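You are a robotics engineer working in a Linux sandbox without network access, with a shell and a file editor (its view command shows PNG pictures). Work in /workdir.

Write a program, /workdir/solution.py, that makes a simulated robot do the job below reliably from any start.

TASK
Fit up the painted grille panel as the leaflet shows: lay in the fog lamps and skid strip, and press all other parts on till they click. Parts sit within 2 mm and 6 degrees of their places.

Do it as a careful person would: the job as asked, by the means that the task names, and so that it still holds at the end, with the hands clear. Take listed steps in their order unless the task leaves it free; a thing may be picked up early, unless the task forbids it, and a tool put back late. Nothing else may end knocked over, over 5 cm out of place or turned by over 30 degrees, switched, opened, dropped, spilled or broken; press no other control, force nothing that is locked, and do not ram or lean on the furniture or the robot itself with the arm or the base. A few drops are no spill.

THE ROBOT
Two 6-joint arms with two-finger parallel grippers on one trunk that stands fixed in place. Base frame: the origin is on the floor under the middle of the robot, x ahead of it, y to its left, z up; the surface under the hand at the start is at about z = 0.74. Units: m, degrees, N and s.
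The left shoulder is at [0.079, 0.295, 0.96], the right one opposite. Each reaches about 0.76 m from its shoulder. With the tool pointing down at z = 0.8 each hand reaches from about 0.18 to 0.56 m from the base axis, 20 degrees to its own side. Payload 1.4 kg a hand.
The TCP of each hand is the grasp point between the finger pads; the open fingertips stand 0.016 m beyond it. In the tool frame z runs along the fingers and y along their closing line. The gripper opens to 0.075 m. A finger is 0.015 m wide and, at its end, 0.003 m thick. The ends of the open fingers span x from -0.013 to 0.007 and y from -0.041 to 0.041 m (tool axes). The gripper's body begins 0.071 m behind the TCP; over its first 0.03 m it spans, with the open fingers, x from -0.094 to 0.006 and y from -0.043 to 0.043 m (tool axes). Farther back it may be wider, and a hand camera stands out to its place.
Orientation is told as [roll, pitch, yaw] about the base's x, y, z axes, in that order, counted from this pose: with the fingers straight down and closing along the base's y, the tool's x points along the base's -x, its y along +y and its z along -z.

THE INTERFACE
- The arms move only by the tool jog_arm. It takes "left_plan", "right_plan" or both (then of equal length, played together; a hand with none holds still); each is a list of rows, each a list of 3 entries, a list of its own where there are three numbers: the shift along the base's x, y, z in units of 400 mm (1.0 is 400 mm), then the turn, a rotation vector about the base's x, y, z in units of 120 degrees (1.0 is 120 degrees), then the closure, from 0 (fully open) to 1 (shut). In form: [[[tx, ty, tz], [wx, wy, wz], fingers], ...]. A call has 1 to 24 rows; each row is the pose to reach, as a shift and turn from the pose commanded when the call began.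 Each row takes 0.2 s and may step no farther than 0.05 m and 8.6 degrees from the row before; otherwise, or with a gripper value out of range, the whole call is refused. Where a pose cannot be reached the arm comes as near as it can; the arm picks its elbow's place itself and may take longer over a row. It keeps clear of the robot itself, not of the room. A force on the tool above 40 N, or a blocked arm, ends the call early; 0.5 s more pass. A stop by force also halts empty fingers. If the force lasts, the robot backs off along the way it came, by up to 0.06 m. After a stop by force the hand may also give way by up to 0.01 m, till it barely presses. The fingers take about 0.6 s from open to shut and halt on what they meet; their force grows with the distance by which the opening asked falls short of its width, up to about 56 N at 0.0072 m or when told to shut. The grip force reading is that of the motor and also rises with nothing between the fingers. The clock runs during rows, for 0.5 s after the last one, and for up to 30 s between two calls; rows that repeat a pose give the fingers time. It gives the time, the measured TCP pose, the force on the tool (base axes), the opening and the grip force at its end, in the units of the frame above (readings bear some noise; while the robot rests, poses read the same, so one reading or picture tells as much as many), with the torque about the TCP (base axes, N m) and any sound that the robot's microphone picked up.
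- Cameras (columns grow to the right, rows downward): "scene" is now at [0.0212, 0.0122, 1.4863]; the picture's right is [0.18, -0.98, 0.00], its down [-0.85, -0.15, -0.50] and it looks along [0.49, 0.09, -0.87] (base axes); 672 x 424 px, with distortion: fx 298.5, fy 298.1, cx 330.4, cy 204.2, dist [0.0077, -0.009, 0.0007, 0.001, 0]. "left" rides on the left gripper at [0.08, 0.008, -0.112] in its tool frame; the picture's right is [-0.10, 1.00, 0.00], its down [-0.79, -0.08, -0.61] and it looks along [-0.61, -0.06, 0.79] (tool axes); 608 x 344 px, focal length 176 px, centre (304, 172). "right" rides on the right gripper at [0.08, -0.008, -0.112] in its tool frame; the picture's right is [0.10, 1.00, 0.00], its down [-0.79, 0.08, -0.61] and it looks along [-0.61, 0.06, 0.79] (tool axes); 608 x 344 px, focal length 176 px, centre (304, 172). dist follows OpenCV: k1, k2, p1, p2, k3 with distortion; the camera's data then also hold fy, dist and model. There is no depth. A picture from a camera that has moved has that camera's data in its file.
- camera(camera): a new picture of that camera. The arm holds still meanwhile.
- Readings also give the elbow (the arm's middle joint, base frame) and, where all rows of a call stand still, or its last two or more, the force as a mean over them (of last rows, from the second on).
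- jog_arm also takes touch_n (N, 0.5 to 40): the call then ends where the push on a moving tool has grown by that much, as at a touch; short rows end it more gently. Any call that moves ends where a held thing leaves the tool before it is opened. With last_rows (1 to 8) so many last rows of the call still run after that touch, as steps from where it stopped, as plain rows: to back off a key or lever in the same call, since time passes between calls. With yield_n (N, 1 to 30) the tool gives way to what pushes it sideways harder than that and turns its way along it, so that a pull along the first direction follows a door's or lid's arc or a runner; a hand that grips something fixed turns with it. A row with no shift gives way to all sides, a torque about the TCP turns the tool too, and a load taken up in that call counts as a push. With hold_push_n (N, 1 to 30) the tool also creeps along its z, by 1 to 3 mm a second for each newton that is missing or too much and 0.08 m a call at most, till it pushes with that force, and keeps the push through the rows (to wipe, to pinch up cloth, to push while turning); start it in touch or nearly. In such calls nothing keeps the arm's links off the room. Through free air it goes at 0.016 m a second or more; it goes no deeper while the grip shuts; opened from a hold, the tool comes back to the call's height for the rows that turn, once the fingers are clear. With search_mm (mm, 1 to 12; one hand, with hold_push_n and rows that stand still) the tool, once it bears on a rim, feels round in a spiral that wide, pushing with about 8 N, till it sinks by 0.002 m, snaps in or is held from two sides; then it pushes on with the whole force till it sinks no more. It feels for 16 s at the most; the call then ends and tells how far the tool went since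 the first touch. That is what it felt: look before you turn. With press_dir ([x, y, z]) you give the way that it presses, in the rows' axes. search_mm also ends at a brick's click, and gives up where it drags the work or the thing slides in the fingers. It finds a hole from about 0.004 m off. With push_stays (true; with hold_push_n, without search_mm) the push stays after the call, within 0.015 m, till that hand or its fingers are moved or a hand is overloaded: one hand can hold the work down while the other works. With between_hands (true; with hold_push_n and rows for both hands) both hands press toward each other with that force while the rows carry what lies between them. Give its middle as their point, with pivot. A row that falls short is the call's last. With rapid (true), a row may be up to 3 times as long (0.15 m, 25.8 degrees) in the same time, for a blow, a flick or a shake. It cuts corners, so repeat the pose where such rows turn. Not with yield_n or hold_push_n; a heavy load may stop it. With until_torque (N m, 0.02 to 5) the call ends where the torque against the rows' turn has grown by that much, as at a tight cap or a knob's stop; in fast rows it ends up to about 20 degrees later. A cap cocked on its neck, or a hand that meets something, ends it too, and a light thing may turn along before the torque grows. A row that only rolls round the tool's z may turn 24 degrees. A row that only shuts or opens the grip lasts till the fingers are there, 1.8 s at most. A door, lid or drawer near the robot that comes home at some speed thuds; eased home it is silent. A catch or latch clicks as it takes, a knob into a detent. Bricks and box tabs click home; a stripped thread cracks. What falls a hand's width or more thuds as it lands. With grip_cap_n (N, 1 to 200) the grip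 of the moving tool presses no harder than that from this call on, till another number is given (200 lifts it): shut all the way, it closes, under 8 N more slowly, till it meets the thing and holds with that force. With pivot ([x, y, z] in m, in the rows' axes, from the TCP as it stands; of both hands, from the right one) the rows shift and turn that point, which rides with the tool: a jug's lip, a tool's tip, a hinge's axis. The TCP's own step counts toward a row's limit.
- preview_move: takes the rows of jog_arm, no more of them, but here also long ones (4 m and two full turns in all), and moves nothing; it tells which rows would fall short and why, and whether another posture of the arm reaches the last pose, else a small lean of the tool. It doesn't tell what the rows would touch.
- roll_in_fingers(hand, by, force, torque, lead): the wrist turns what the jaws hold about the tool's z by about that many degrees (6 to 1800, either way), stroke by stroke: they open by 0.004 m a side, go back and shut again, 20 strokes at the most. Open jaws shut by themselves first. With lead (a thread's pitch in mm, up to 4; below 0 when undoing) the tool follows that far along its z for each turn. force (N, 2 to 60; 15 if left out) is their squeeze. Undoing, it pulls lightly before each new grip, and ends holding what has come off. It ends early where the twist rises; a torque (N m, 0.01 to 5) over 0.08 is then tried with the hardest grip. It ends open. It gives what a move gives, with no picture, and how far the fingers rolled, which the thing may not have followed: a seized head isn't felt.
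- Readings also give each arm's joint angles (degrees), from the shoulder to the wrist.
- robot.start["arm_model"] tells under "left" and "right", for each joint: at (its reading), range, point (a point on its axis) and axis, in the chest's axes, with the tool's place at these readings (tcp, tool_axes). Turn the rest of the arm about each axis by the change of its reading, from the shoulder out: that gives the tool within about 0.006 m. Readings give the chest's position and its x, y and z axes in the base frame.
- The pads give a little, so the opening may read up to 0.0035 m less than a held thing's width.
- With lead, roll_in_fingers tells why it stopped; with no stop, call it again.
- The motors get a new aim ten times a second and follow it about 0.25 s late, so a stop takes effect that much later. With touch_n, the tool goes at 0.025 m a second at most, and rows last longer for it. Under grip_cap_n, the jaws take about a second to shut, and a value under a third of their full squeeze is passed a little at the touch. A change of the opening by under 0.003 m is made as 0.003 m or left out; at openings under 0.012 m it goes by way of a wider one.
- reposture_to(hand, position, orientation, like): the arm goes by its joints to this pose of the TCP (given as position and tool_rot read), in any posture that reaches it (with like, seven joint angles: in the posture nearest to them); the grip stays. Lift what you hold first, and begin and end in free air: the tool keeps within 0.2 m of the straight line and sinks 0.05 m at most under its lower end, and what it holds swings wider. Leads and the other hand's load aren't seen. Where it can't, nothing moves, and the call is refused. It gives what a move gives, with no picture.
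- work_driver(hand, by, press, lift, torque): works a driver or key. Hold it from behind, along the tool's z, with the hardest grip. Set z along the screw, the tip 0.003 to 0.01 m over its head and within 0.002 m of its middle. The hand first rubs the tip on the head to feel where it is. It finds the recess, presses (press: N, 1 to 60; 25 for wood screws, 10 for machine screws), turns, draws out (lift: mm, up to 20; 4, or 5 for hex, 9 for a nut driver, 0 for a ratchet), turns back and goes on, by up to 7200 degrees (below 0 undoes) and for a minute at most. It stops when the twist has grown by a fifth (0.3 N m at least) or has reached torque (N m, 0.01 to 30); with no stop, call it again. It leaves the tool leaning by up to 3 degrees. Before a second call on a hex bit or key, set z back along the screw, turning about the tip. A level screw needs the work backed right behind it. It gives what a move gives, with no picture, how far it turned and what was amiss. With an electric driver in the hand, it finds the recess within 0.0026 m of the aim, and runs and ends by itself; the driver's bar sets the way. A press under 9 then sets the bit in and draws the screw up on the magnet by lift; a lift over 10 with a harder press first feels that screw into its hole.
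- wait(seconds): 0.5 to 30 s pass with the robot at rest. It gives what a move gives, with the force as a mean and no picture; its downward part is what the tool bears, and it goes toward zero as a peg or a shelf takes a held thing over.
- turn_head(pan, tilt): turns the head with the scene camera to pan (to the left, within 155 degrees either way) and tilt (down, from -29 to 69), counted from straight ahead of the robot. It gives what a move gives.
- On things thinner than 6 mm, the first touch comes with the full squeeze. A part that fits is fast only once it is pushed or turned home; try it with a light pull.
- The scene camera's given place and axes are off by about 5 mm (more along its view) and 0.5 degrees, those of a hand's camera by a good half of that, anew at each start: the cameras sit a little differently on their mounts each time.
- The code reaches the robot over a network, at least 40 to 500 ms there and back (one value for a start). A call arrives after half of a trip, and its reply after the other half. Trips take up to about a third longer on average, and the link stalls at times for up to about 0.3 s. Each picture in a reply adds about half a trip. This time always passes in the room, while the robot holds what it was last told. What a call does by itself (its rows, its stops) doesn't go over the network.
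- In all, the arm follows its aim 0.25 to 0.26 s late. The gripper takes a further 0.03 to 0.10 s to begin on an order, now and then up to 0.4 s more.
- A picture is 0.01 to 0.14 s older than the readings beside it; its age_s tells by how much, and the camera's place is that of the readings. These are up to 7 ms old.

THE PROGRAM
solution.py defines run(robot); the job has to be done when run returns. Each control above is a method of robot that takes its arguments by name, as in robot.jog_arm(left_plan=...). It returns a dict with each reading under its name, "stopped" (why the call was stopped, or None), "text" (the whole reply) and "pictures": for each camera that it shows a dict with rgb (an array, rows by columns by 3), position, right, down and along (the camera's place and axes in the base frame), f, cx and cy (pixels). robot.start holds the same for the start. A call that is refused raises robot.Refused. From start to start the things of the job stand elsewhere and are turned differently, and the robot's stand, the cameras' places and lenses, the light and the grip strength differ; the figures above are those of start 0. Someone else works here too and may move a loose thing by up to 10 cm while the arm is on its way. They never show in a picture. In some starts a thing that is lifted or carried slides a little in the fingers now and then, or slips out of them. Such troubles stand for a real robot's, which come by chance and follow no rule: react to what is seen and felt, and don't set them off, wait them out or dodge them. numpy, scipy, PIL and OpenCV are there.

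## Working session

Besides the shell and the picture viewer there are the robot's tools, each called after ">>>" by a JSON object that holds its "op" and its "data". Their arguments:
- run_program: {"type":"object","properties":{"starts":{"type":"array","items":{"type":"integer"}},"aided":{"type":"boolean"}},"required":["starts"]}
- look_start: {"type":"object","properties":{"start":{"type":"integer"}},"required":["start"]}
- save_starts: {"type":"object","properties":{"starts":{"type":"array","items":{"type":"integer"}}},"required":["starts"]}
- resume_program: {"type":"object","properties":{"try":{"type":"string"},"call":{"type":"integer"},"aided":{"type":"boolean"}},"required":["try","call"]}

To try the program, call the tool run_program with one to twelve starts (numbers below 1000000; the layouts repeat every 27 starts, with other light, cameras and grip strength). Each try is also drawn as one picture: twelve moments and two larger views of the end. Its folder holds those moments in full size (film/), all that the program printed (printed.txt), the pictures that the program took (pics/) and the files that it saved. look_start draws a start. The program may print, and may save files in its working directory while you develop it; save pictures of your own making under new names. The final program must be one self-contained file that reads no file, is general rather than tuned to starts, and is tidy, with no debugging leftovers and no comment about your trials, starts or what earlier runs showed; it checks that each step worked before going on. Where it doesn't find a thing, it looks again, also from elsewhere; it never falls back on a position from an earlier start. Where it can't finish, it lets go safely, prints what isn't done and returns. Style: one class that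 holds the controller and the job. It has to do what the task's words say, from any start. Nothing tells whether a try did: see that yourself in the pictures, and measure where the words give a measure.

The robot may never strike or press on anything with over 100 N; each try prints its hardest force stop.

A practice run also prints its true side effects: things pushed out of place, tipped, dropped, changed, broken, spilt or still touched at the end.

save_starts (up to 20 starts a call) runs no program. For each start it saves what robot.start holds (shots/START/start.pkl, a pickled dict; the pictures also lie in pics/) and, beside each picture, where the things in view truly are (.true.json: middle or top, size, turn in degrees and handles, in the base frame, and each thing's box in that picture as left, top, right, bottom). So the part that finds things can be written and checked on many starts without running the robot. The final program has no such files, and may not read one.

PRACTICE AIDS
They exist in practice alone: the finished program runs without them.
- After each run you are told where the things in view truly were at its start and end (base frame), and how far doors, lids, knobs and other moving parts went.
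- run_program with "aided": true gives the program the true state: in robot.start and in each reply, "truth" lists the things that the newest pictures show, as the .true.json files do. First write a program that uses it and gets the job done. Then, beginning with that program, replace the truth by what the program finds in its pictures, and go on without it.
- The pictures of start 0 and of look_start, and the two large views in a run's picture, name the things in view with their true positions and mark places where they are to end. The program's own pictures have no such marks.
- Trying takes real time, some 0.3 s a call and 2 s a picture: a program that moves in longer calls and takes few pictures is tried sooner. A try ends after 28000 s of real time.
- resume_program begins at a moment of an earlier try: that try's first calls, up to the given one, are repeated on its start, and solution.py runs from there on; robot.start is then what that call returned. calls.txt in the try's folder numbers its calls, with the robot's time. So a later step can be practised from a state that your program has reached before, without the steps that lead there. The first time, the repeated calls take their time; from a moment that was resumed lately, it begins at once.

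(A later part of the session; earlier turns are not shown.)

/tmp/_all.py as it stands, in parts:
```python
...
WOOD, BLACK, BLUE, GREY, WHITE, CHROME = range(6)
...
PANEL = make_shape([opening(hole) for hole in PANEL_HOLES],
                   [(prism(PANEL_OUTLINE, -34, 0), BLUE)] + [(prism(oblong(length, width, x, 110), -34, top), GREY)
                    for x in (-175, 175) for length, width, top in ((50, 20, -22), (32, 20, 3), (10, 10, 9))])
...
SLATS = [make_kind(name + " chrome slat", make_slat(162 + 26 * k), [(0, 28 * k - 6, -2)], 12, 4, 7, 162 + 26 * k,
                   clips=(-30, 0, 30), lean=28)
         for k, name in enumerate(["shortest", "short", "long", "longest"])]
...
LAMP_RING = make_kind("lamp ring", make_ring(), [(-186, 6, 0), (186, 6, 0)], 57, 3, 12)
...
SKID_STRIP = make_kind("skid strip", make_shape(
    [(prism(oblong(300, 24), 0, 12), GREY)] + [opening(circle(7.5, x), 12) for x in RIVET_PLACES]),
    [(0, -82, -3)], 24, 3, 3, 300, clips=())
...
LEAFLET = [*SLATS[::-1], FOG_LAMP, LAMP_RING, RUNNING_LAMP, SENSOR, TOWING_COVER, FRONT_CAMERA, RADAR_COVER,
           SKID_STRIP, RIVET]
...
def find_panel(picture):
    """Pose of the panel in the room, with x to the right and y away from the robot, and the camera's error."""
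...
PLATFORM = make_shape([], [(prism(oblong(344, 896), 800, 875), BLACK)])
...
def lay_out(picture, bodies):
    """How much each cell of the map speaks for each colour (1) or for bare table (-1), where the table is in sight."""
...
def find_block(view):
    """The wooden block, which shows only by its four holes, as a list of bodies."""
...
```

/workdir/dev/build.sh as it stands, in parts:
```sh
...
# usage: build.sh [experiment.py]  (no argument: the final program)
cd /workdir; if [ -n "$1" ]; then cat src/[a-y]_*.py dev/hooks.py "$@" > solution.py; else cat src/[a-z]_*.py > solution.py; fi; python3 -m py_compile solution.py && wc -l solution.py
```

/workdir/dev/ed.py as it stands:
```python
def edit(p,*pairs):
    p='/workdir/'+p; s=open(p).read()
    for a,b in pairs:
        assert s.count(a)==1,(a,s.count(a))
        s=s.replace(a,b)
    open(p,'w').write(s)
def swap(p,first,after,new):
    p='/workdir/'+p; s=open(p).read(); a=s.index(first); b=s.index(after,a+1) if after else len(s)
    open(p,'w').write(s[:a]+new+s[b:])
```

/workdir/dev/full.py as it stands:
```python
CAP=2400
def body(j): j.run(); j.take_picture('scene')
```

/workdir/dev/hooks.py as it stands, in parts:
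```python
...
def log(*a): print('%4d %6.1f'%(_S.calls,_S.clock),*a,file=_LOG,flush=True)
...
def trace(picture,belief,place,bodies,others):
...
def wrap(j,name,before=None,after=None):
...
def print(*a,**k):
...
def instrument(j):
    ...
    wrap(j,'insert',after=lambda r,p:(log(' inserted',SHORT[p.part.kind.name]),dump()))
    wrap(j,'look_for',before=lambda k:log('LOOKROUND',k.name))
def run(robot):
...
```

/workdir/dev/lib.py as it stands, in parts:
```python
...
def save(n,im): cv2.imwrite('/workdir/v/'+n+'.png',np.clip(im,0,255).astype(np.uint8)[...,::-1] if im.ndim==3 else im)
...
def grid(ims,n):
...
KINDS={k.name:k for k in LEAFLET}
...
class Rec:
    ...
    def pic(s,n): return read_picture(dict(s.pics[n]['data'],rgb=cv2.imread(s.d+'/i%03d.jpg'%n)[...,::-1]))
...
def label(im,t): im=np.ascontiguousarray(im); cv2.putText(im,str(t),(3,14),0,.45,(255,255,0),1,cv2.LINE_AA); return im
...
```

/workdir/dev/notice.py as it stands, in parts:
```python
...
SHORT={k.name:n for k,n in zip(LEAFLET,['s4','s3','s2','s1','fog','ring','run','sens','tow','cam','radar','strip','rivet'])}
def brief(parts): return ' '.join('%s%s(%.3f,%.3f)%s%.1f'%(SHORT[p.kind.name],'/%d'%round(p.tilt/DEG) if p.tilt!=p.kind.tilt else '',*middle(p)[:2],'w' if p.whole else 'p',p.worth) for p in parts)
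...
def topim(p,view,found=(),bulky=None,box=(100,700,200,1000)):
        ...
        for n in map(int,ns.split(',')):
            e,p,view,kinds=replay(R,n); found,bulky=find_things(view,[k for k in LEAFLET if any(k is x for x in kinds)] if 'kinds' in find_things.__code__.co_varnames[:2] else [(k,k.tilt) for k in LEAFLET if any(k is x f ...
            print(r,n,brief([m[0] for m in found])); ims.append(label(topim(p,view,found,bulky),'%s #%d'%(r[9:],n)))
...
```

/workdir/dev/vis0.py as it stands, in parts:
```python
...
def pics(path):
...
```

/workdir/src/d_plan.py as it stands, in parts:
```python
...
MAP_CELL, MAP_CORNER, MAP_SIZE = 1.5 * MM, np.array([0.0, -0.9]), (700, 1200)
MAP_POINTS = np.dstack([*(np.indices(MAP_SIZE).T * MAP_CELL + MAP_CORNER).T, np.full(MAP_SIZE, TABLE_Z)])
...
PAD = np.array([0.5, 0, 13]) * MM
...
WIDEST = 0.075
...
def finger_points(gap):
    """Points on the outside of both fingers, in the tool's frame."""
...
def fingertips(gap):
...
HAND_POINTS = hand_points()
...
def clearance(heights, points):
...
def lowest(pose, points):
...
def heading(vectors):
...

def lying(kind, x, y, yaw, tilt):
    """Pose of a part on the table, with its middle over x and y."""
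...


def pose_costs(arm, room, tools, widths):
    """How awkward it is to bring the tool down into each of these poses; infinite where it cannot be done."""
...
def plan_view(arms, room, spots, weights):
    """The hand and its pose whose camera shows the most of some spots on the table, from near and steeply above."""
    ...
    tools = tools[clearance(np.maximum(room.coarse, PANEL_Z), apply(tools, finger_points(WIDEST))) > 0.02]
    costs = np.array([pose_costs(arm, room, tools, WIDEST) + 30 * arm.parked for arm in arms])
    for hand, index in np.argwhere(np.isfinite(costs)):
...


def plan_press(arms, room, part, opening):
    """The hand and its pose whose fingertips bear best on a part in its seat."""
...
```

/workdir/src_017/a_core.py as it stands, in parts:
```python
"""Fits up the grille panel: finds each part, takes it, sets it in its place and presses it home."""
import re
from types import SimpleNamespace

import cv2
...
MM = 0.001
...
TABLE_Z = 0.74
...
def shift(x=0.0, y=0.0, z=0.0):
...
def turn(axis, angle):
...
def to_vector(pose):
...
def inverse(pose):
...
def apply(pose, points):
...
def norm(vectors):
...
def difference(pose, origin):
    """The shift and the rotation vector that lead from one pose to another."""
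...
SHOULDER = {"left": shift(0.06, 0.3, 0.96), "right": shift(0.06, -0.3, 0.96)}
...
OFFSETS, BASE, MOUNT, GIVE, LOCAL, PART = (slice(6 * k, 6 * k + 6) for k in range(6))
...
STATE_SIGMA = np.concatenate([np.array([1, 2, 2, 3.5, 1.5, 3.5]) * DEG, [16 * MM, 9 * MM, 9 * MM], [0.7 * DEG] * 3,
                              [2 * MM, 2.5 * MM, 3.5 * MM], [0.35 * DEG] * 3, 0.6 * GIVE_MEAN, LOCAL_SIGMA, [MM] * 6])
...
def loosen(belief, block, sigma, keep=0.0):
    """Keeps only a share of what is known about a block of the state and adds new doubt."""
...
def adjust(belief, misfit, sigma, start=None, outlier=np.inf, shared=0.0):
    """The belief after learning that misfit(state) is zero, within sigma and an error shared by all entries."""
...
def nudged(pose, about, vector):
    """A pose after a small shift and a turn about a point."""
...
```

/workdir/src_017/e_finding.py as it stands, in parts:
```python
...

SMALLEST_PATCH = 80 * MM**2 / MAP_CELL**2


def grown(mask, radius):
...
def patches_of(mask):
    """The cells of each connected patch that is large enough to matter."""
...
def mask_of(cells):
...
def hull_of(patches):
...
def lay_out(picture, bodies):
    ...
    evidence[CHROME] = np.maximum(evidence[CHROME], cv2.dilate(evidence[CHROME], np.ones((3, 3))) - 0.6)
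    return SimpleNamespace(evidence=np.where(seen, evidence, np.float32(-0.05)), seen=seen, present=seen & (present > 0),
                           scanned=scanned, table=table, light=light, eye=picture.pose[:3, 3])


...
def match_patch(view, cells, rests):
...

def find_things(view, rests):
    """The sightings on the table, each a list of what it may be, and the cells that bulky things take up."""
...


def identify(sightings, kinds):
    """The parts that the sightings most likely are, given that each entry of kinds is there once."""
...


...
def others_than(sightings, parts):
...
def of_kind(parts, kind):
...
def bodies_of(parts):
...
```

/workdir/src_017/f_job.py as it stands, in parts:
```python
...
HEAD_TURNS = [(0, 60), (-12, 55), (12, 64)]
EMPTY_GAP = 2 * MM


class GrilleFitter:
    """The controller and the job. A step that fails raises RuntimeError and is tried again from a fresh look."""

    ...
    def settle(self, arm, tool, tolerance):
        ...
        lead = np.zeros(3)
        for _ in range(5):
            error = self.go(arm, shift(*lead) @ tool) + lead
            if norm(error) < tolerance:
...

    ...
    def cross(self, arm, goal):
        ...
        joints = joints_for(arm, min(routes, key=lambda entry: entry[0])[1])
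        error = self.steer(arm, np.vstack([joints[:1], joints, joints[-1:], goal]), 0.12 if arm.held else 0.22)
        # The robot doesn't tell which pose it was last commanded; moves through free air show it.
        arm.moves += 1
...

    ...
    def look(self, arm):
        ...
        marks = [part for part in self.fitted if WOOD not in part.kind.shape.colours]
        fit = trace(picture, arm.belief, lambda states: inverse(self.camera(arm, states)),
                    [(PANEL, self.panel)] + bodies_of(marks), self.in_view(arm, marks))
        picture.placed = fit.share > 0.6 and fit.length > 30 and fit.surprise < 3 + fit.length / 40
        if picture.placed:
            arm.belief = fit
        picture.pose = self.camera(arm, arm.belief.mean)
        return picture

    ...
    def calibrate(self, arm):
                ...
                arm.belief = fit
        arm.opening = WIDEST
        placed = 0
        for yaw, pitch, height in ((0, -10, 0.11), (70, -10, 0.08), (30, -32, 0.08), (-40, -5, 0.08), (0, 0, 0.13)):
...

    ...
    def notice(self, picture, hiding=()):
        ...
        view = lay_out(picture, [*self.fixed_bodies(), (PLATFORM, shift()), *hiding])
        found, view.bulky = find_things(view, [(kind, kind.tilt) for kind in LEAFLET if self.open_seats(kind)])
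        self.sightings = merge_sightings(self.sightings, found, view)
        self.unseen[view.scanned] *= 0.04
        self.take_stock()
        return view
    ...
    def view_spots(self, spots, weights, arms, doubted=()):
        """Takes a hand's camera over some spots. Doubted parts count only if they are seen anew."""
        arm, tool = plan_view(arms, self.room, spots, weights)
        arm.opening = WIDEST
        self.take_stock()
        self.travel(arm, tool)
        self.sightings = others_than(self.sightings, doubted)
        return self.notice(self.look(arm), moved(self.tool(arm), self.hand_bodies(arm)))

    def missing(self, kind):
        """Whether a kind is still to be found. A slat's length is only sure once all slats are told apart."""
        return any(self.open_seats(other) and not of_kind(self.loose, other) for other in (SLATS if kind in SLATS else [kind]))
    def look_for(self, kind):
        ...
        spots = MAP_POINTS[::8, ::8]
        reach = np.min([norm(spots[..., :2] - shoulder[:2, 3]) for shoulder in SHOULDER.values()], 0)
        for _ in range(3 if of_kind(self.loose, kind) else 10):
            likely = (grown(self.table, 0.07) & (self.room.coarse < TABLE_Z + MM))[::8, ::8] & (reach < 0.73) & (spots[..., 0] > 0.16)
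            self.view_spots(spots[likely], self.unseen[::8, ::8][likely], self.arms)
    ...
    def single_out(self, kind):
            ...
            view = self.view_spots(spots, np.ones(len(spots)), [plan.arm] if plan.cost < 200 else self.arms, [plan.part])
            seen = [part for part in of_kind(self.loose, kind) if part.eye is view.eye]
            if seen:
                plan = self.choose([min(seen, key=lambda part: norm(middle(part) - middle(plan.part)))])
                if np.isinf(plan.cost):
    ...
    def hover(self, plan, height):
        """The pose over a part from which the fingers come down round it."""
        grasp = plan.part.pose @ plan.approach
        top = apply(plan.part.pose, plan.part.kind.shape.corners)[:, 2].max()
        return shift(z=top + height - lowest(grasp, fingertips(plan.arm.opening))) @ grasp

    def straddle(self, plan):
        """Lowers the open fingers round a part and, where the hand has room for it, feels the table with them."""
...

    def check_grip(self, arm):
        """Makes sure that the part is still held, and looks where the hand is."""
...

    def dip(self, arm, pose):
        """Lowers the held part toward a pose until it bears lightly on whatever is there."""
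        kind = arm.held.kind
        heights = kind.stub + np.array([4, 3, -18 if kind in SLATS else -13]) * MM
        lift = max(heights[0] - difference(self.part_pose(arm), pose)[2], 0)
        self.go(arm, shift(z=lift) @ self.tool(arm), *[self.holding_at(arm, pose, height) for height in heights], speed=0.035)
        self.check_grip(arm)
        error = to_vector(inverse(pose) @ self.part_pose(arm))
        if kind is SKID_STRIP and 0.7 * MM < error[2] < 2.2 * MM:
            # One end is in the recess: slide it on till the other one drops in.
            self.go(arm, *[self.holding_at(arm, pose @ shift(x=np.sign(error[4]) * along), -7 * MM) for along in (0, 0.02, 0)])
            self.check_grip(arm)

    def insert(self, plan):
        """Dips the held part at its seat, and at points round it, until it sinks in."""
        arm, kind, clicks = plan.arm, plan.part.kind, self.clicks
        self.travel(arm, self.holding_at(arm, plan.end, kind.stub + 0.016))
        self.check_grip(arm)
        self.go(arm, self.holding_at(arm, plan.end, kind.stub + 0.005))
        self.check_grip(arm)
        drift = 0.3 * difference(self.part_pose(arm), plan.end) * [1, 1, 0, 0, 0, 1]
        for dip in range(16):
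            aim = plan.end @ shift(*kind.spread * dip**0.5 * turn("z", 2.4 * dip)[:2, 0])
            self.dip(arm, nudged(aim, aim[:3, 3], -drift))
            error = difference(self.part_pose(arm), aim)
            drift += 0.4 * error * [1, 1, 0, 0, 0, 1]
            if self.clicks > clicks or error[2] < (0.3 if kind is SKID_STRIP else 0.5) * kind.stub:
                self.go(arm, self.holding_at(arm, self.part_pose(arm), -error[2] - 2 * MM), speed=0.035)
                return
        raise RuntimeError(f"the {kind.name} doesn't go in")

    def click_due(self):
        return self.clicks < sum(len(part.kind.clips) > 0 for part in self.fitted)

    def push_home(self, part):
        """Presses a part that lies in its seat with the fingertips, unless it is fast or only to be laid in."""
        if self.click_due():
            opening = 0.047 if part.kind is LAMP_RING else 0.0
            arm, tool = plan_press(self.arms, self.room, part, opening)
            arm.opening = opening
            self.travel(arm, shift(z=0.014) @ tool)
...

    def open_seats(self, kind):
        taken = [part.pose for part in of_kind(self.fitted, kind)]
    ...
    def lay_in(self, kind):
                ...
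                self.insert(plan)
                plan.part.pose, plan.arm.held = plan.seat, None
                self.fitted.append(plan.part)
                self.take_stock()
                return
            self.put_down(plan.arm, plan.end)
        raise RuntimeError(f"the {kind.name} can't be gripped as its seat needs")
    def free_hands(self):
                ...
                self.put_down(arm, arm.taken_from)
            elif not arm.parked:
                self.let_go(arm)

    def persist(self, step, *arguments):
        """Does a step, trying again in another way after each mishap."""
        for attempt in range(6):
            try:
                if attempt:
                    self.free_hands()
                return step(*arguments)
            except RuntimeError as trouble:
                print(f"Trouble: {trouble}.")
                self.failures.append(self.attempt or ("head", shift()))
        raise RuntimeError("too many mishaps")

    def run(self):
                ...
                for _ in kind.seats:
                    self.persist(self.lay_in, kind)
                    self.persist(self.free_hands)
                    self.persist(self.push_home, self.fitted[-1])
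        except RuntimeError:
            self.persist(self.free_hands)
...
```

View /workdir/v/a.png

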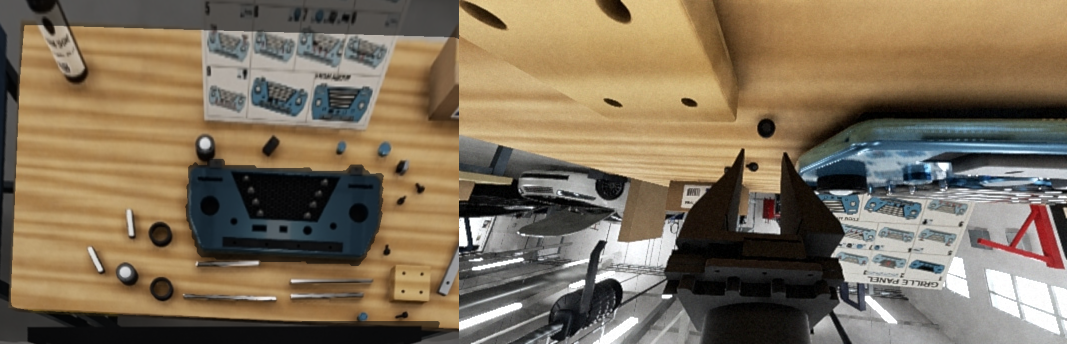

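```bash
cd /workdir && cat > /tmp/e.py <<'E'
exec(open('/workdir/dev/ed.py').read())
J='src/f_job.py'
edit('src/d_plan.py',
('''def lying(kind''','''def within_reach(points):
    return np.min([norm(points[..., :2] - shoulder[:2, 3]) for shoulder in SHOULDER.values()], 0) < 0.75


def lying(kind'''))
edit(J,
('''        error = self.steer(arm, np.vstack([joints[:1], joints, joints[-1:], goal]), 0.12 if arm.held else 0.22)
''','''        descent = joints[-1] + np.outer([0, 0, 0.1, 0.5, 1], goal - joints[-1])
        error = self.steer(arm, np.vstack([joints[:1], joints, descent]), 0.12 if arm.held else 0.22)
'''),
('''        fit = trace(picture, arm.belief, lambda states: inverse(self.camera(arm, states)),
                    [(PANEL, self.panel)] + bodies_of(marks), self.in_view(arm, marks))
        picture.placed = fit.share > 0.6 and fit.length > 30 and fit.surprise < 3 + fit.length / 40
        if picture.placed:
            arm.belief = fit
''','''        for doubt, least_share, least_length in ((0, 0.5, 30), (0.25, 0.75, 80)):
            belief = deepcopy(arm.belief)
            for block in (OFFSETS, BASE):
                loosen(belief, block, doubt * STATE_SIGMA[block], 1)
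            fit = trace(picture, belief, lambda states: inverse(self.camera(arm, states)),
                        [(PANEL, self.panel)] + bodies_of(marks), self.in_view(arm, marks))
            picture.placed = (fit.share > least_share and fit.length > least_length
                              and fit.surprise < min(3 + fit.length / 60, 14 * fit.share - 4))
            if picture.placed:
                arm.belief = fit
                break
'''),
('''        self.sightings = merge_sightings(self.sightings, found, view)
''','''        self.sightings = merge_sightings(self.sightings, [new for new in found if within_reach(middle(new[0]))], view)
'''),
('''        arm, tool = plan_view(arms, self.room, spots, weights)
        arm.opening = WIDEST
        self.take_stock()
        self.travel(arm, tool)
        self.sightings = others_than(self.sightings, doubted)
''','''        self.sightings = others_than(self.sightings, doubted)
        self.take_stock()
        arm, tool = plan_view(arms, self.room, spots, weights)
        self.travel(arm, tool)
'''),
('''        reach = np.min([norm(spots[..., :2] - shoulder[:2, 3]) for shoulder in SHOULDER.values()], 0)
''',''),
("& (reach < 0.73) &","& within_reach(spots) &"),
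('''        for _ in range(5):
            if self.missing(kind) and not surveyed:''','''        for _ in range(7):
            if self.missing(kind) and not surveyed:'''),
('''            seen = [part for part in of_kind(self.loose, kind) if part.eye is view.eye]
''','''            seen = [part for part in of_kind(self.loose, kind)
                    if part.eye is view.eye and (part.whole or norm(middle(part) - middle(plan.part)) < 8 * MM)]
'''),
('''        grasp = plan.part.pose @ plan.approach
        top = apply(plan.part.pose, plan.part.kind.shape.corners)[:, 2].max()
        return shift(z=top + height - lowest(grasp, fingertips(plan.arm.opening))) @ grasp
''','''        grasp = plan.part.pose @ plan.approach
        return shift(z=height - clearance(self.room.coarse, apply(grasp, fingertips(plan.width + 6 * MM)))) @ grasp
'''),
('''        arm.opening = WIDEST
        placed = 0''','''        placed = 0'''))
edit('src/d_plan.py',("pose_costs(arm, room, tools, WIDEST) + 30","pose_costs(arm, room, tools, arm.gap) + 30"))
edit('src/a_core.py',("import re\n","import re\nfrom copy import deepcopy\n"))
swap(J,'    def straddle(','    def check_grip(','''    def feel_table(self, arm, floor):
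        """Touches the table with the fingertips to learn their height. Returns whether they got down to it."""
        self.touch_down(arm, floor)
        tips = fingertips(arm.gap)
        tip = tips[apply(self.tool(arm), tips)[:, 2].argmin()]
        fit = adjust(arm.belief, lambda states: apply(self.tool(arm, states), tip)[:, 2:] + TIP_GIVE - TABLE_Z, 0.4 * MM)
        roomy = clearance(self.room.fine, apply(floor, finger_points(arm.gap + 8 * MM) * [1.3, 1, 1])) > 0
        reached = fit.surprise < 3.5 or roomy and lowest(self.tool(arm), tips) < TABLE_Z + 7 * MM
        if reached:
            arm.belief = fit
        return reached

    def straddle(self, plan):
        """Lowers the open fingers round a part and, where the hand has room for it, feels the table with them."""
        arm, part, drift = plan.arm, plan.part, np.zeros(2)
        for _ in range(3):
            self.sight(arm, part)
            grasp = part.pose @ plan.approach
            floor = shift(*-drift, TABLE_Z - lowest(grasp, fingertips(arm.gap))) @ grasp
            self.settle(arm, shift(*-drift) @ self.hover(plan, 0.004), (arm.gap - plan.width) / 5)
            if clearance(self.room.coarse, apply(floor, HAND_POINTS)) < 4 * MM:
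                self.settle(arm, grasp, 1.3 * MM)
            elif self.feel_table(arm, floor):
                self.sight(arm, part)
            error = difference(self.tool(arm), part.pose @ plan.approach)
            if error[2] < 2.5 * MM:
                return
            drift += 0.5 * error[:2]
            self.go(arm, self.hover(plan, 0.01))
        raise RuntimeError(f"the fingers don't get round the {part.kind.name}")

    def pick(self, plan):
        arm, part, kind = plan.arm, plan.part, plan.part.kind
        low = shift(z=-0.01) @ part.pose @ plan.approach
        spares = [spare for spare in (9 * MM, 12 * MM, 16 * MM)
                  if clearance(self.room.fine, apply(low, finger_points(plan.width + spare + 4 * MM))) > 0]
        self.set_jaws(arm, plan.width + max(spares, default=6 * MM))
        self.take_stock()
        self.travel(arm, self.hover(plan, 0.011))
        yaw_doubt = 8 if part.tilt else 0.3 / kind.length if kind.length else 0
        self.attend(arm, part.pose, middle(part), [3.5, 3.5, 0, 0, 0, yaw_doubt])
        self.straddle(plan)
        self.settle(arm, part.pose @ plan.approach, 1.3 * MM)
        self.set_jaws(arm, 0)
        if arm.gap < EMPTY_GAP or abs(arm.gap + MM - plan.width) > (1.8 * MM if plan.seat is not None else 0.025):
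            raise RuntimeError(f"the fingers missed the {kind.name}")
        slip = to_vector(shift(*-PAD) @ inverse(self.tool(arm)) @ part.pose @ plan.approach @ shift(*PAD))
        arm.held, self.sightings = part, others_than(self.sightings, [part])
        self.take_stock()
        self.attend(arm, nudged(inverse(plan.grip), PAD, slip * [1, 0, 1, 0, 1, 0]), PAD, GRIP_SIGMA)
        if plan.seat is not None:
            self.sight(arm, part)
        arm.taken_from = self.part_pose(arm)
        self.rise(arm, 0.015)

''')
swap(J,'    def dip(','    def open_seats(','''    def dip(self, arm, pose):
        """Lowers the held part toward a pose until it bears lightly on whatever is there. Returns how far off it is."""
        kind = arm.held.kind
        heights = kind.stub + np.array([4, 3, -18 if kind in SLATS else -13]) * MM
        lift = max(heights[0] - difference(self.part_pose(arm), pose)[2], 0)
        self.go(arm, shift(z=lift) @ self.tool(arm), *[self.holding_at(arm, pose, height) for height in heights], speed=0.035)
        self.check_grip(arm)
        return difference(self.part_pose(arm), pose)

    def slide_in(self, arm, pose):
        """Slides the held strip to and fro, low end first. Returns whether the ends of its recess stop it."""
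        places = [to_vector(inverse(pose) @ self.part_pose(arm))]
        for along in np.copysign(1, places[0][4]) * np.array([0.02, -0.024, 0.02]):
            self.go(arm, *[self.holding_at(arm, pose @ shift(x), -6 * MM) for x in (0, along)])
            self.check_grip(arm)
            places.append(to_vector(inverse(pose) @ self.part_pose(arm)))
            if len(places) > 2 and abs(places[-1][0] - places[-2][0]) < 3.5 * MM:
                return True
        return False

    def insert(self, plan):
        """Dips the held part at its seat, and at points round it, until it sinks in."""
        arm, kind, clicks = plan.arm, plan.part.kind, self.clicks
        self.travel(arm, self.holding_at(arm, plan.end, kind.stub + 0.016))
        self.check_grip(arm)
        self.go(arm, self.holding_at(arm, plan.end, kind.stub + 0.005))
        self.check_grip(arm)
        drift = 0.3 * difference(self.part_pose(arm), plan.end) * [1, 1, 0, 0, 0, 1]
        closing = turn("z", heading(self.tool(arm)[:, 1]))
        for dip in range(14):
            aim = shift(*apply(closing, DIP_SPREAD * dip**0.5 * turn("z", 2.4 * dip)[:3, 1])) @ plan.end
            error = self.dip(arm, nudged(aim, aim[:3, 3], -drift))
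            drift += 0.35 * error * [1, 1, 0, 0, 0, 1]
            if kind is SKID_STRIP:
                sunk = error[2] < kind.stub - 0.3 * MM and self.slide_in(arm, plan.end)
            else:
                sunk = self.clicks > clicks or error[2] < kind.stub * (0.33 + 0.03 * dip if kind in SLATS else 0.5)
            if sunk:
                height = difference(self.part_pose(arm), aim)[2]
                self.go(arm, self.holding_at(arm, self.part_pose(arm), -height - 2 * MM), speed=0.035)
                return
        raise RuntimeError(f"the {kind.name} doesn't go in")

    def click_due(self):
        return self.clicks < sum(len(part.kind.clips) > 0 for part in self.fitted)

    def push_home(self, part):
        """Presses a part that lies in its seat with the fingertips."""
        opening = 0.047 if part.kind is LAMP_RING else 0.0
        self.take_stock()
        arm, tool = plan_press(self.arms, self.room, part, opening)
        self.set_jaws(arm, opening)
        self.travel(arm, shift(z=0.014) @ tool)
        self.look(arm)
        self.settle(arm, shift(z=0.009) @ tool, 2 * MM)
        self.touch_down(arm, tool)
        self.press(arm)
        self.rise(arm, 0.02)
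        if self.click_due():
            self.report(f"the {part.kind.name} didn't click")

    def take_back(self, plan):
        """Grips the last part again in its seat, just as it was held when it went in."""
        arm = plan.arm
        self.set_jaws(arm, plan.width + 0.011)
        self.travel(arm, shift(z=0.025) @ plan.left_at)
        self.look(arm)
        for height in (0.015, 0):
            self.settle(arm, shift(z=height) @ plan.left_at, 1.3 * MM)
        self.set_jaws(arm, 0)
        arm.held = self.fitted.pop()
        self.attend(arm, inverse(plan.grip), PAD, GRIP_SIGMA)
        self.take_stock()

    # The job

''')
edit(J,("EMPTY_GAP = 2 * MM\n","""EMPTY_GAP = 2 * MM
TIP_GIVE = 0.5 * MM
GRIP_SIGMA = [0.8, 0.3, 0.3, 0.5, 0.7, 0.7]
DIP_SPREAD = np.array([0.28, 1.0, 0]) * MM  # the jaws centre a part, so it is mostly off across their closing line
"""),
('''                plan.part.pose, plan.arm.held = plan.seat, None
                self.fitted.append(plan.part)
                self.take_stock()
                return
''','''                plan.part.pose, plan.left_at, plan.arm.held = plan.seat, self.tool(plan.arm), None
                self.fitted.append(plan.part)
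                return plan
'''),
('''            elif not arm.parked:
                self.let_go(arm)
''','''            elif not arm.parked:
                self.let_go(arm)
        self.take_stock()

    def report(self, trouble):
        """Tells of a mishap, and keeps the pose that led to it so that the next plan avoids it."""
        print(f"Trouble: {trouble}.")
        self.failures.append(self.attempt)
'''),
('''                print(f"Trouble: {trouble}.")
                self.failures.append(self.attempt or ("head", shift()))
        raise RuntimeError("too many mishaps")
''','''                self.report(trouble)
        raise RuntimeError("too many mishaps")

    def fit(self, kind):
        """Lays a part in and presses it home. One that won't click is taken out and laid in anew."""
        for _ in range(3):
            plan = self.persist(self.lay_in, kind)
            self.persist(self.free_hands)
            for _ in range(2):
                if self.click_due():
                    self.persist(self.push_home, plan.part)
            if not self.click_due():
                return
            self.persist(self.take_back, plan)
            self.persist(self.free_hands)
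        raise RuntimeError(f"the {kind.name} doesn't click")
'''),
('''                    self.persist(self.lay_in, kind)
                    self.persist(self.free_hands)
                    self.persist(self.push_home, self.fitted[-1])
''','''                    self.fit(kind)
'''))
swap('src/e_finding.py','def find_things(','def identify(','''def set_aside_bulky(view):
    """The cells that bulky things take up. They count as unseen from here on; what only borders on them doesn't."""
    bulky = np.zeros(MAP_SIZE, bool)
    for cells in patches_of(view.present):
        area, sides = len(cells) * MAP_CELL**2, np.multiply(cv2.minAreaRect(np.int32(cells))[1], MAP_CELL)
        if area > 0.03 or area > max(0.006, 0.6 * sides.prod()) and sides.min() > 0.045:
            core = ~grown(~mask_of(cells), 0.03)
            body = mask_of(cells) & grown(core, 0.043 if core.any() else np.inf)
            # A smaller patch may be just the label of a carton that has the colour of the table.
            bulky |= cv2.dilate(np.uint8(body), np.ones((15, 75) if area < 0.02 else (1, 1))) > 0
            view.seen &= ~body
    view.present &= view.seen
    view.evidence[:, ~view.seen] = UNSEEN_EVIDENCE
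    return bulky


def find_things(view, rests):
    """The sightings on the table, each a list of what it may be."""
    sightings, patches, solid = [], patches_of(view.present), ~grown(view.evidence[WOOD] <= 0, 2.5 * MM)
    while patches:
        cells = patches.pop()
        if solid[tuple(cells.T)].any() and within_reach(MAP_POINTS[tuple(cells.T)]).any():
            best, *_ = matches = match_patch(view, cells, rests)
            taken = grown(hull_of([best.covered]), 4 * MM)
            rest = mask_of(cells) & ~taken
            if best.quality > 0.3 and len(cells) - rest.sum() > 0.8 * SMALLEST_PATCH:
                round_it = grown(taken, 3 * MM) & ~taken
                whole = view.seen[taken | grown(mask_of(cells), 4 * MM) & grown(taken, 0.025)].mean() > 0.985
                merit = best.quality - view.evidence[:, round_it][1:].max(0).mean()
                for match in matches:
                    match.whole, match.eye, match.worth = whole, view.eye, merit - 0.35 + 3 * (match.score / best.score - 1)
                sightings.append(matches)
                patches += patches_of(rest)
    return sightings


''')
edit('src/e_finding.py',
("SMALLEST_PATCH = 80 * MM**2 / MAP_CELL**2\n","SMALLEST_PATCH = 80 * MM**2 / MAP_CELL**2\nUNSEEN_EVIDENCE = np.float32(-0.05)\n"),
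('''np.where(seen, evidence, np.float32(-0.05)), seen=seen, present=seen & (present > 0),
                           scanned=scanned, table=table, light=light, eye=picture.pose[:3, 3])''',
'''np.where(seen, evidence, UNSEEN_EVIDENCE), seen=seen, scanned=scanned, table=table,
                           present=~grown(~grown(seen & (present > 0), 2 * MM), 2 * MM), light=light, eye=picture.pose[:3, 3])'''))
edit(J,('''        found, view.bulky = find_things(view, [(kind, kind.tilt) for kind in LEAFLET if self.open_seats(kind)])
        self.sightings = merge_sightings(self.sightings, [new for new in found if within_reach(middle(new[0]))], view)
''','''        view.bulky = set_aside_bulky(view)
        found = find_things(view, [(kind, kind.tilt) for kind in LEAFLET if self.open_seats(kind)])
        self.sightings = merge_sightings(self.sightings, found, view)
'''))
edit('dev/notice.py',("found,bulky=find_things(view,[k for k in LEAFLET if any(k is x for x in kinds)] if 'kinds' in find_things.__code__.co_varnames[:2] else [","bulky=set_aside_bulky(view); found=find_things(view,["))
edit('dev/hooks.py',("    wrap(j,'look_for'","""    wrap(j,'touch_down',after=lambda r,arm,t:setattr(S,'tz',(lowest(j.tool(arm),fingertips(arm.gap))-TABLE_Z)/MM))
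    wrap(j,'feel_table',after=lambda r,arm,t:log('  felt %.1f'%S.tz,r))
    wrap(j,'take_back',after=lambda r,p:log('TAKEBACK gap %.1f'%(p.arm.gap/MM)))
    wrap(j,'look_for'"""))
E
python3 /tmp/e.py && cat dev/dettest.py | cut -c1-240 | head -40; ls -d runs/01[45]_start{3,9,22,12}
```

```text
exec(open('/workdir/dev/lib.py').read())
SHORT={k.name:n for k,n in zip(LEAFLET,['s4','s3','s2','s1','fog','ring','run','sens','tow','cam','radar','strip','rivet'])}
def show(p,parts,bodies=(),z=2,tall=None):
    im=cv2.resize(p.rgb,None,fx=z,fy=z,interpolation=cv2.INTER_CUBIC).clip(0,255).astype(np.uint8); Ti=inverse(p.pose)
    px=lambda P:(project(p,apply(Ti,P))+.5)*z-.5
    if tall is not None:
        for c in cv2.findContours(np.uint8(tall),cv2.RETR_EXTERNAL,cv2.CHAIN_APPROX_SIMPLE)[0]: cv2.polylines(im,[np.int32(px(MAP_POINTS[c[:,0,1],c[:,0,0]]))],True,(255,0,0),1)
    for s,T in bodies: cv2.polylines(im,[cv2.convexHull(np.int32(px(apply(T,s.corners))))],True,(0,0,255),1)
    for q in parts:
        for s in q.kind.shape.solids[:3]: cv2.polylines(im,[cv2.convexHull(np.int32(px(apply(q.pose,s))*16))],True,(0,255,0),1,cv2.LINE_AA,4)
        c=px(apply(q.pose,q.kind.shape.centre)); cv2.putText(im,'%s %.2f'%(SHORT[q.kind.name],q.quality),(int(c[0])+8,int(c[1])-12),0,.42,(160,0,160),1,cv2.LINE_AA)
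    return im
def compare(parts,T):
    out=[]; used=set()
    for t in T:
        k=KINDS.get(t['name'])
        if not k: continue
        d=[norm(apply(q.pose,q.kind.shape.centre)[:2]-t['centre'][:2]) for q in parts]+[9]
        i=int(np.argmin(d))
        if d[i]>.03: out.append('miss '+SHORT[k.name]+('' if 'box' in t else '*')); continue
        q=parts[i]; used.add(i); dy=(q.yaw/DEG-t['yaw']+(180 if k.tilt else 90))%(360 if k.tilt else 180)-(180 if k.tilt else 90)
        if q.kind is not k: out.append('WRONG %s as %s q%.2f w%.2f'%(SHORT[k.name],SHORT[q.kind.name],q.quality,q.whole))
        elif k.length and abs(dy)>(12 if k.length<.1 else 2): out.append('yaw %s %d'%(SHORT[k.name],dy))
        elif q.quality<.5: out.append('low %s %.2f'%(SHORT[k.name],q.quality))
    return out+['extra %s %.2f'%(SHORT[q.kind.name],q.quality) for i,q in enumerate(parts) if i not in used]
SHORT['label']='label'
def armbodies(r):
    out=[]
    for h in ('left','right'):
        T=toolread(r,h); out+=[(FINGERS[s],T@shift(y=s*.0375)) for s in (1,-1)]
        e=np.array(r[h+'_elbow']); w=apply(T,[-.044,0,-.24]); cube=np.array([(x,y,z) for x in(-1,1) for y in(-1,1) for z in(-1,1)])
        out+=[(make_shape([],[(prism(oblong(225,150,5),-290,-30),BLACK),(prism(oblong(90,130,-15),-50,25),BLACK)]),T),(make_shape([],[(np.vstack([e*1e3+60*cube,w*1e3+55*cube]),BLACK),(np.vstack([e*1e3+60*cube,SHOULDER[h][:3,3]*1e3+55*cube])
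    return out
def shot(st):
    r=start(st); p=read_picture(r['pictures']['scene']); P=find_panel(p)
    if P is None: return None
    A=armbodies(r); v=lay_out(p,[(PANEL,P)]+A,1.4); b=find_block(v); parts,tall=find_things(v)
    def vis(c):
        c=apply(inverse(p.pose),np.array(c)); return np.isinf(cast(moved(inverse(p.pose),A),unit(c))[0]).all() and in_frame(p,project(p,c)).all()
    T=[t for t in truth(st) if vis(apply(truth_parts([t])[0].pose,1.1*KINDS[t['name']].shape.corners))]
runs/014_start12
runs/014_start22
runs/014_start3
runs/014_start9
runs/015_start9
```

```bash
cd /workdir && cat > dev/detall.py <<'E'
__name__='x'; exec(open('/workdir/dev/notice.py').read())
ALL=[k for k in LEAFLET for _ in k.seats]; ims=[]
for r in sys.argv[1:]:
    R=Rec(r); n=min(n for n,p in R.pics.items() if p['cam']=='scene'); p=R.pic(n); t=time.time()
    P,E=find_panel(p); p.pose=p.pose@E; view=lay_out(p,[(PANEL,P),(PLATFORM,shift())]); bulky=set_aside_bulky(view)
    found=find_things(view,[(k,k.tilt) for k in LEAFLET]); parts=identify(found,ALL); out=[]
    for x in R.pics[n]['truth']:
        if x['name'] in KINDS:
            q=min(parts,key=lambda q:norm(middle(q)[:2]-x['centre'][:2]))
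            if norm(middle(q)[:2]-x['centre'][:2])>.03: out.append('miss %s%s'%(SHORT[x['name']],x['centre'][:2]))
            elif q.kind.name!=x['name']: out.append('%s as %s'%(SHORT[x['name']],brief([q])))
    print(r,len(parts),len(found),'block',len(find_block(view)),{SHORT[k.name]:len(of_kind(parts,k))-len(k.seats) for k in LEAFLET if len(of_kind(parts,k))!=len(k.seats)},*out,'|',brief([q for q in parts if q.worth<.3]),flush=True)
    ims.append(label(topim(p,view,found,bulky),r)[::2,::2])
save('a',grid(ims,3))
E
export OMP_NUM_THREADS=1; L=""; for s in 0 1 2 3 4 5 6 7 8 9 10 11 12 13 14 15 16 17 18 19 20 21 22 23 24 25 26; do d=$(ls -d runs/01[4-7]_start$s 2>/dev/null | tail -1); [ -n "$d" ] && L="$L ${d#runs/}"; done; set -- $L; (timeout 560 python3 dev/detall.py ${@:1:12} > /tmp/o1 2>&1 &) ; timeout 560 python3 dev/detall.py ${@:13} > /tmp/o2 2>&1; sleep 15; cat /tmp/o1 /tmp/o2 | cut -c1-200
```

```text
014_start1 19 20 block 1 {'rivet': -1} | 
014_start2 20 21 block 1 {} | 
014_start3 20 20 block 1 {} | 
017_start4 20 23 block 1 {} | 
014_start5 20 20 block 1 {} | 
014_start6 19 20 block 1 {'cam': -1} miss cam[0.609, -0.193] | 
017_start8 18 19 block 1 {'rivet': -2} | 
016_start9 20 20 block 1 {} | 
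014_start10 20 21 block 1 {} | 
017_start11 20 20 block 1 {} | 
014_start12 17 18 block 1 {'s4': -1, 's3': -1, 'rivet': -1} miss s4[0.194, 0.277] miss s3[0.18, 0.02] | 
014_start13 20 20 block 1 {} | 
017_start14 19 19 block 1 {'cam': -1} miss cam[0.704, -0.202] | 
017_start15 19 20 block 1 {'rivet': -1} | 
014_start16 18 22 block 1 {'rivet': -2} | 
017_start17 20 20 block 1 {} | 
014_start18 18 19 block 1 {'s4': -1, 'cam': -1} miss s4[0.205, 0.218] miss s2[0.181, 0.012] s1 as s2(0.269,0.246)p0.7 miss cam[0.2, -0.141] | 
017_start19 18 20 block 1 {'sens': -1, 'rivet': -1} miss sens[0.571, -0.321] | 
017_start20 19 25 block 1 {'strip': -1} miss strip[0.623, -0.194] | 
017_start21 20 20 block 1 {} | 
014_start22 20 20 block 1 {} | 
017_start23 20 21 block 1 {} | sens(0.360,-0.103)p0.3
017_start24 19 19 block 1 {'sens': -1} miss sens[0.633, 0.049] | 
017_start25 20 21 block 1 {} | 
```

```bash
cd /workdir && sed -i 's/label(topim(p,view,found,bulky),r)\[::2,::2\]/label(topim(p,view,found,bulky,(280,580,280,680)),r)/' dev/detall.py && OMP_NUM_THREADS=1 timeout 560 python3 dev/detall.py 014_start6 017_start14 017_start19 017_start20 017_start24 014_start3 >/dev/null
```

```text
(no output)
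```

View /workdir/v/a.png

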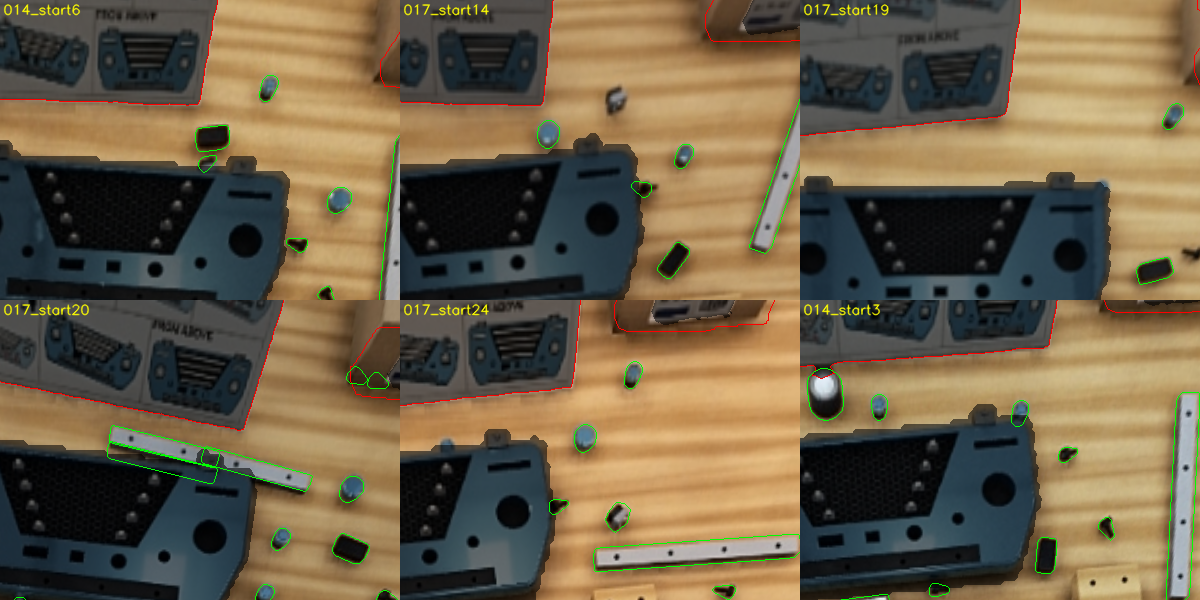

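```bash
cd /workdir && cat > /tmp/e.py <<'E'
exec(open('/workdir/dev/ed.py').read())
edit('src/e_finding.py',
("    view.present &= view.seen\n","    view.present &= ~bulky\n"),
('''    sightings, patches, solid = [], patches_of(view.present), ~grown(view.evidence[WOOD] <= 0, 2.5 * MM)
''','''    sightings, solid = [], ~grown(view.evidence[WOOD] <= 0, 2.5 * MM)
    bridged = view.present | grown(view.present, 0.025) & ~view.seen
    patches = [cells[view.present[tuple(cells.T)]] for cells in patches_of(bridged)]
'''))
edit('src/f_job.py',("        self.unseen[view.scanned] *= 0.04\n","        self.unseen *= np.where(view.scanned, np.where(grown(view.present, 0.015), 0.4, 0.04), 1)\n"))
E
python3 /tmp/e.py; OMP_NUM_THREADS=1 timeout 560 python3 dev/detall.py 017_start20 014_start3 014_start18 014_start22 && dev/build.sh dev/full.py
```

```text
017_start20 20 20 block 1 {} | 
014_start3 20 20 block 1 {} | 
014_start18 18 18 block 1 {'s4': -1, 'cam': -1} miss s4[0.205, 0.218] miss s2[0.181, 0.012] s1 as s2(0.269,0.246)p0.7 miss cam[0.2, -0.141] | 
014_start22 20 20 block 1 {} | 
1618 solution.py
```

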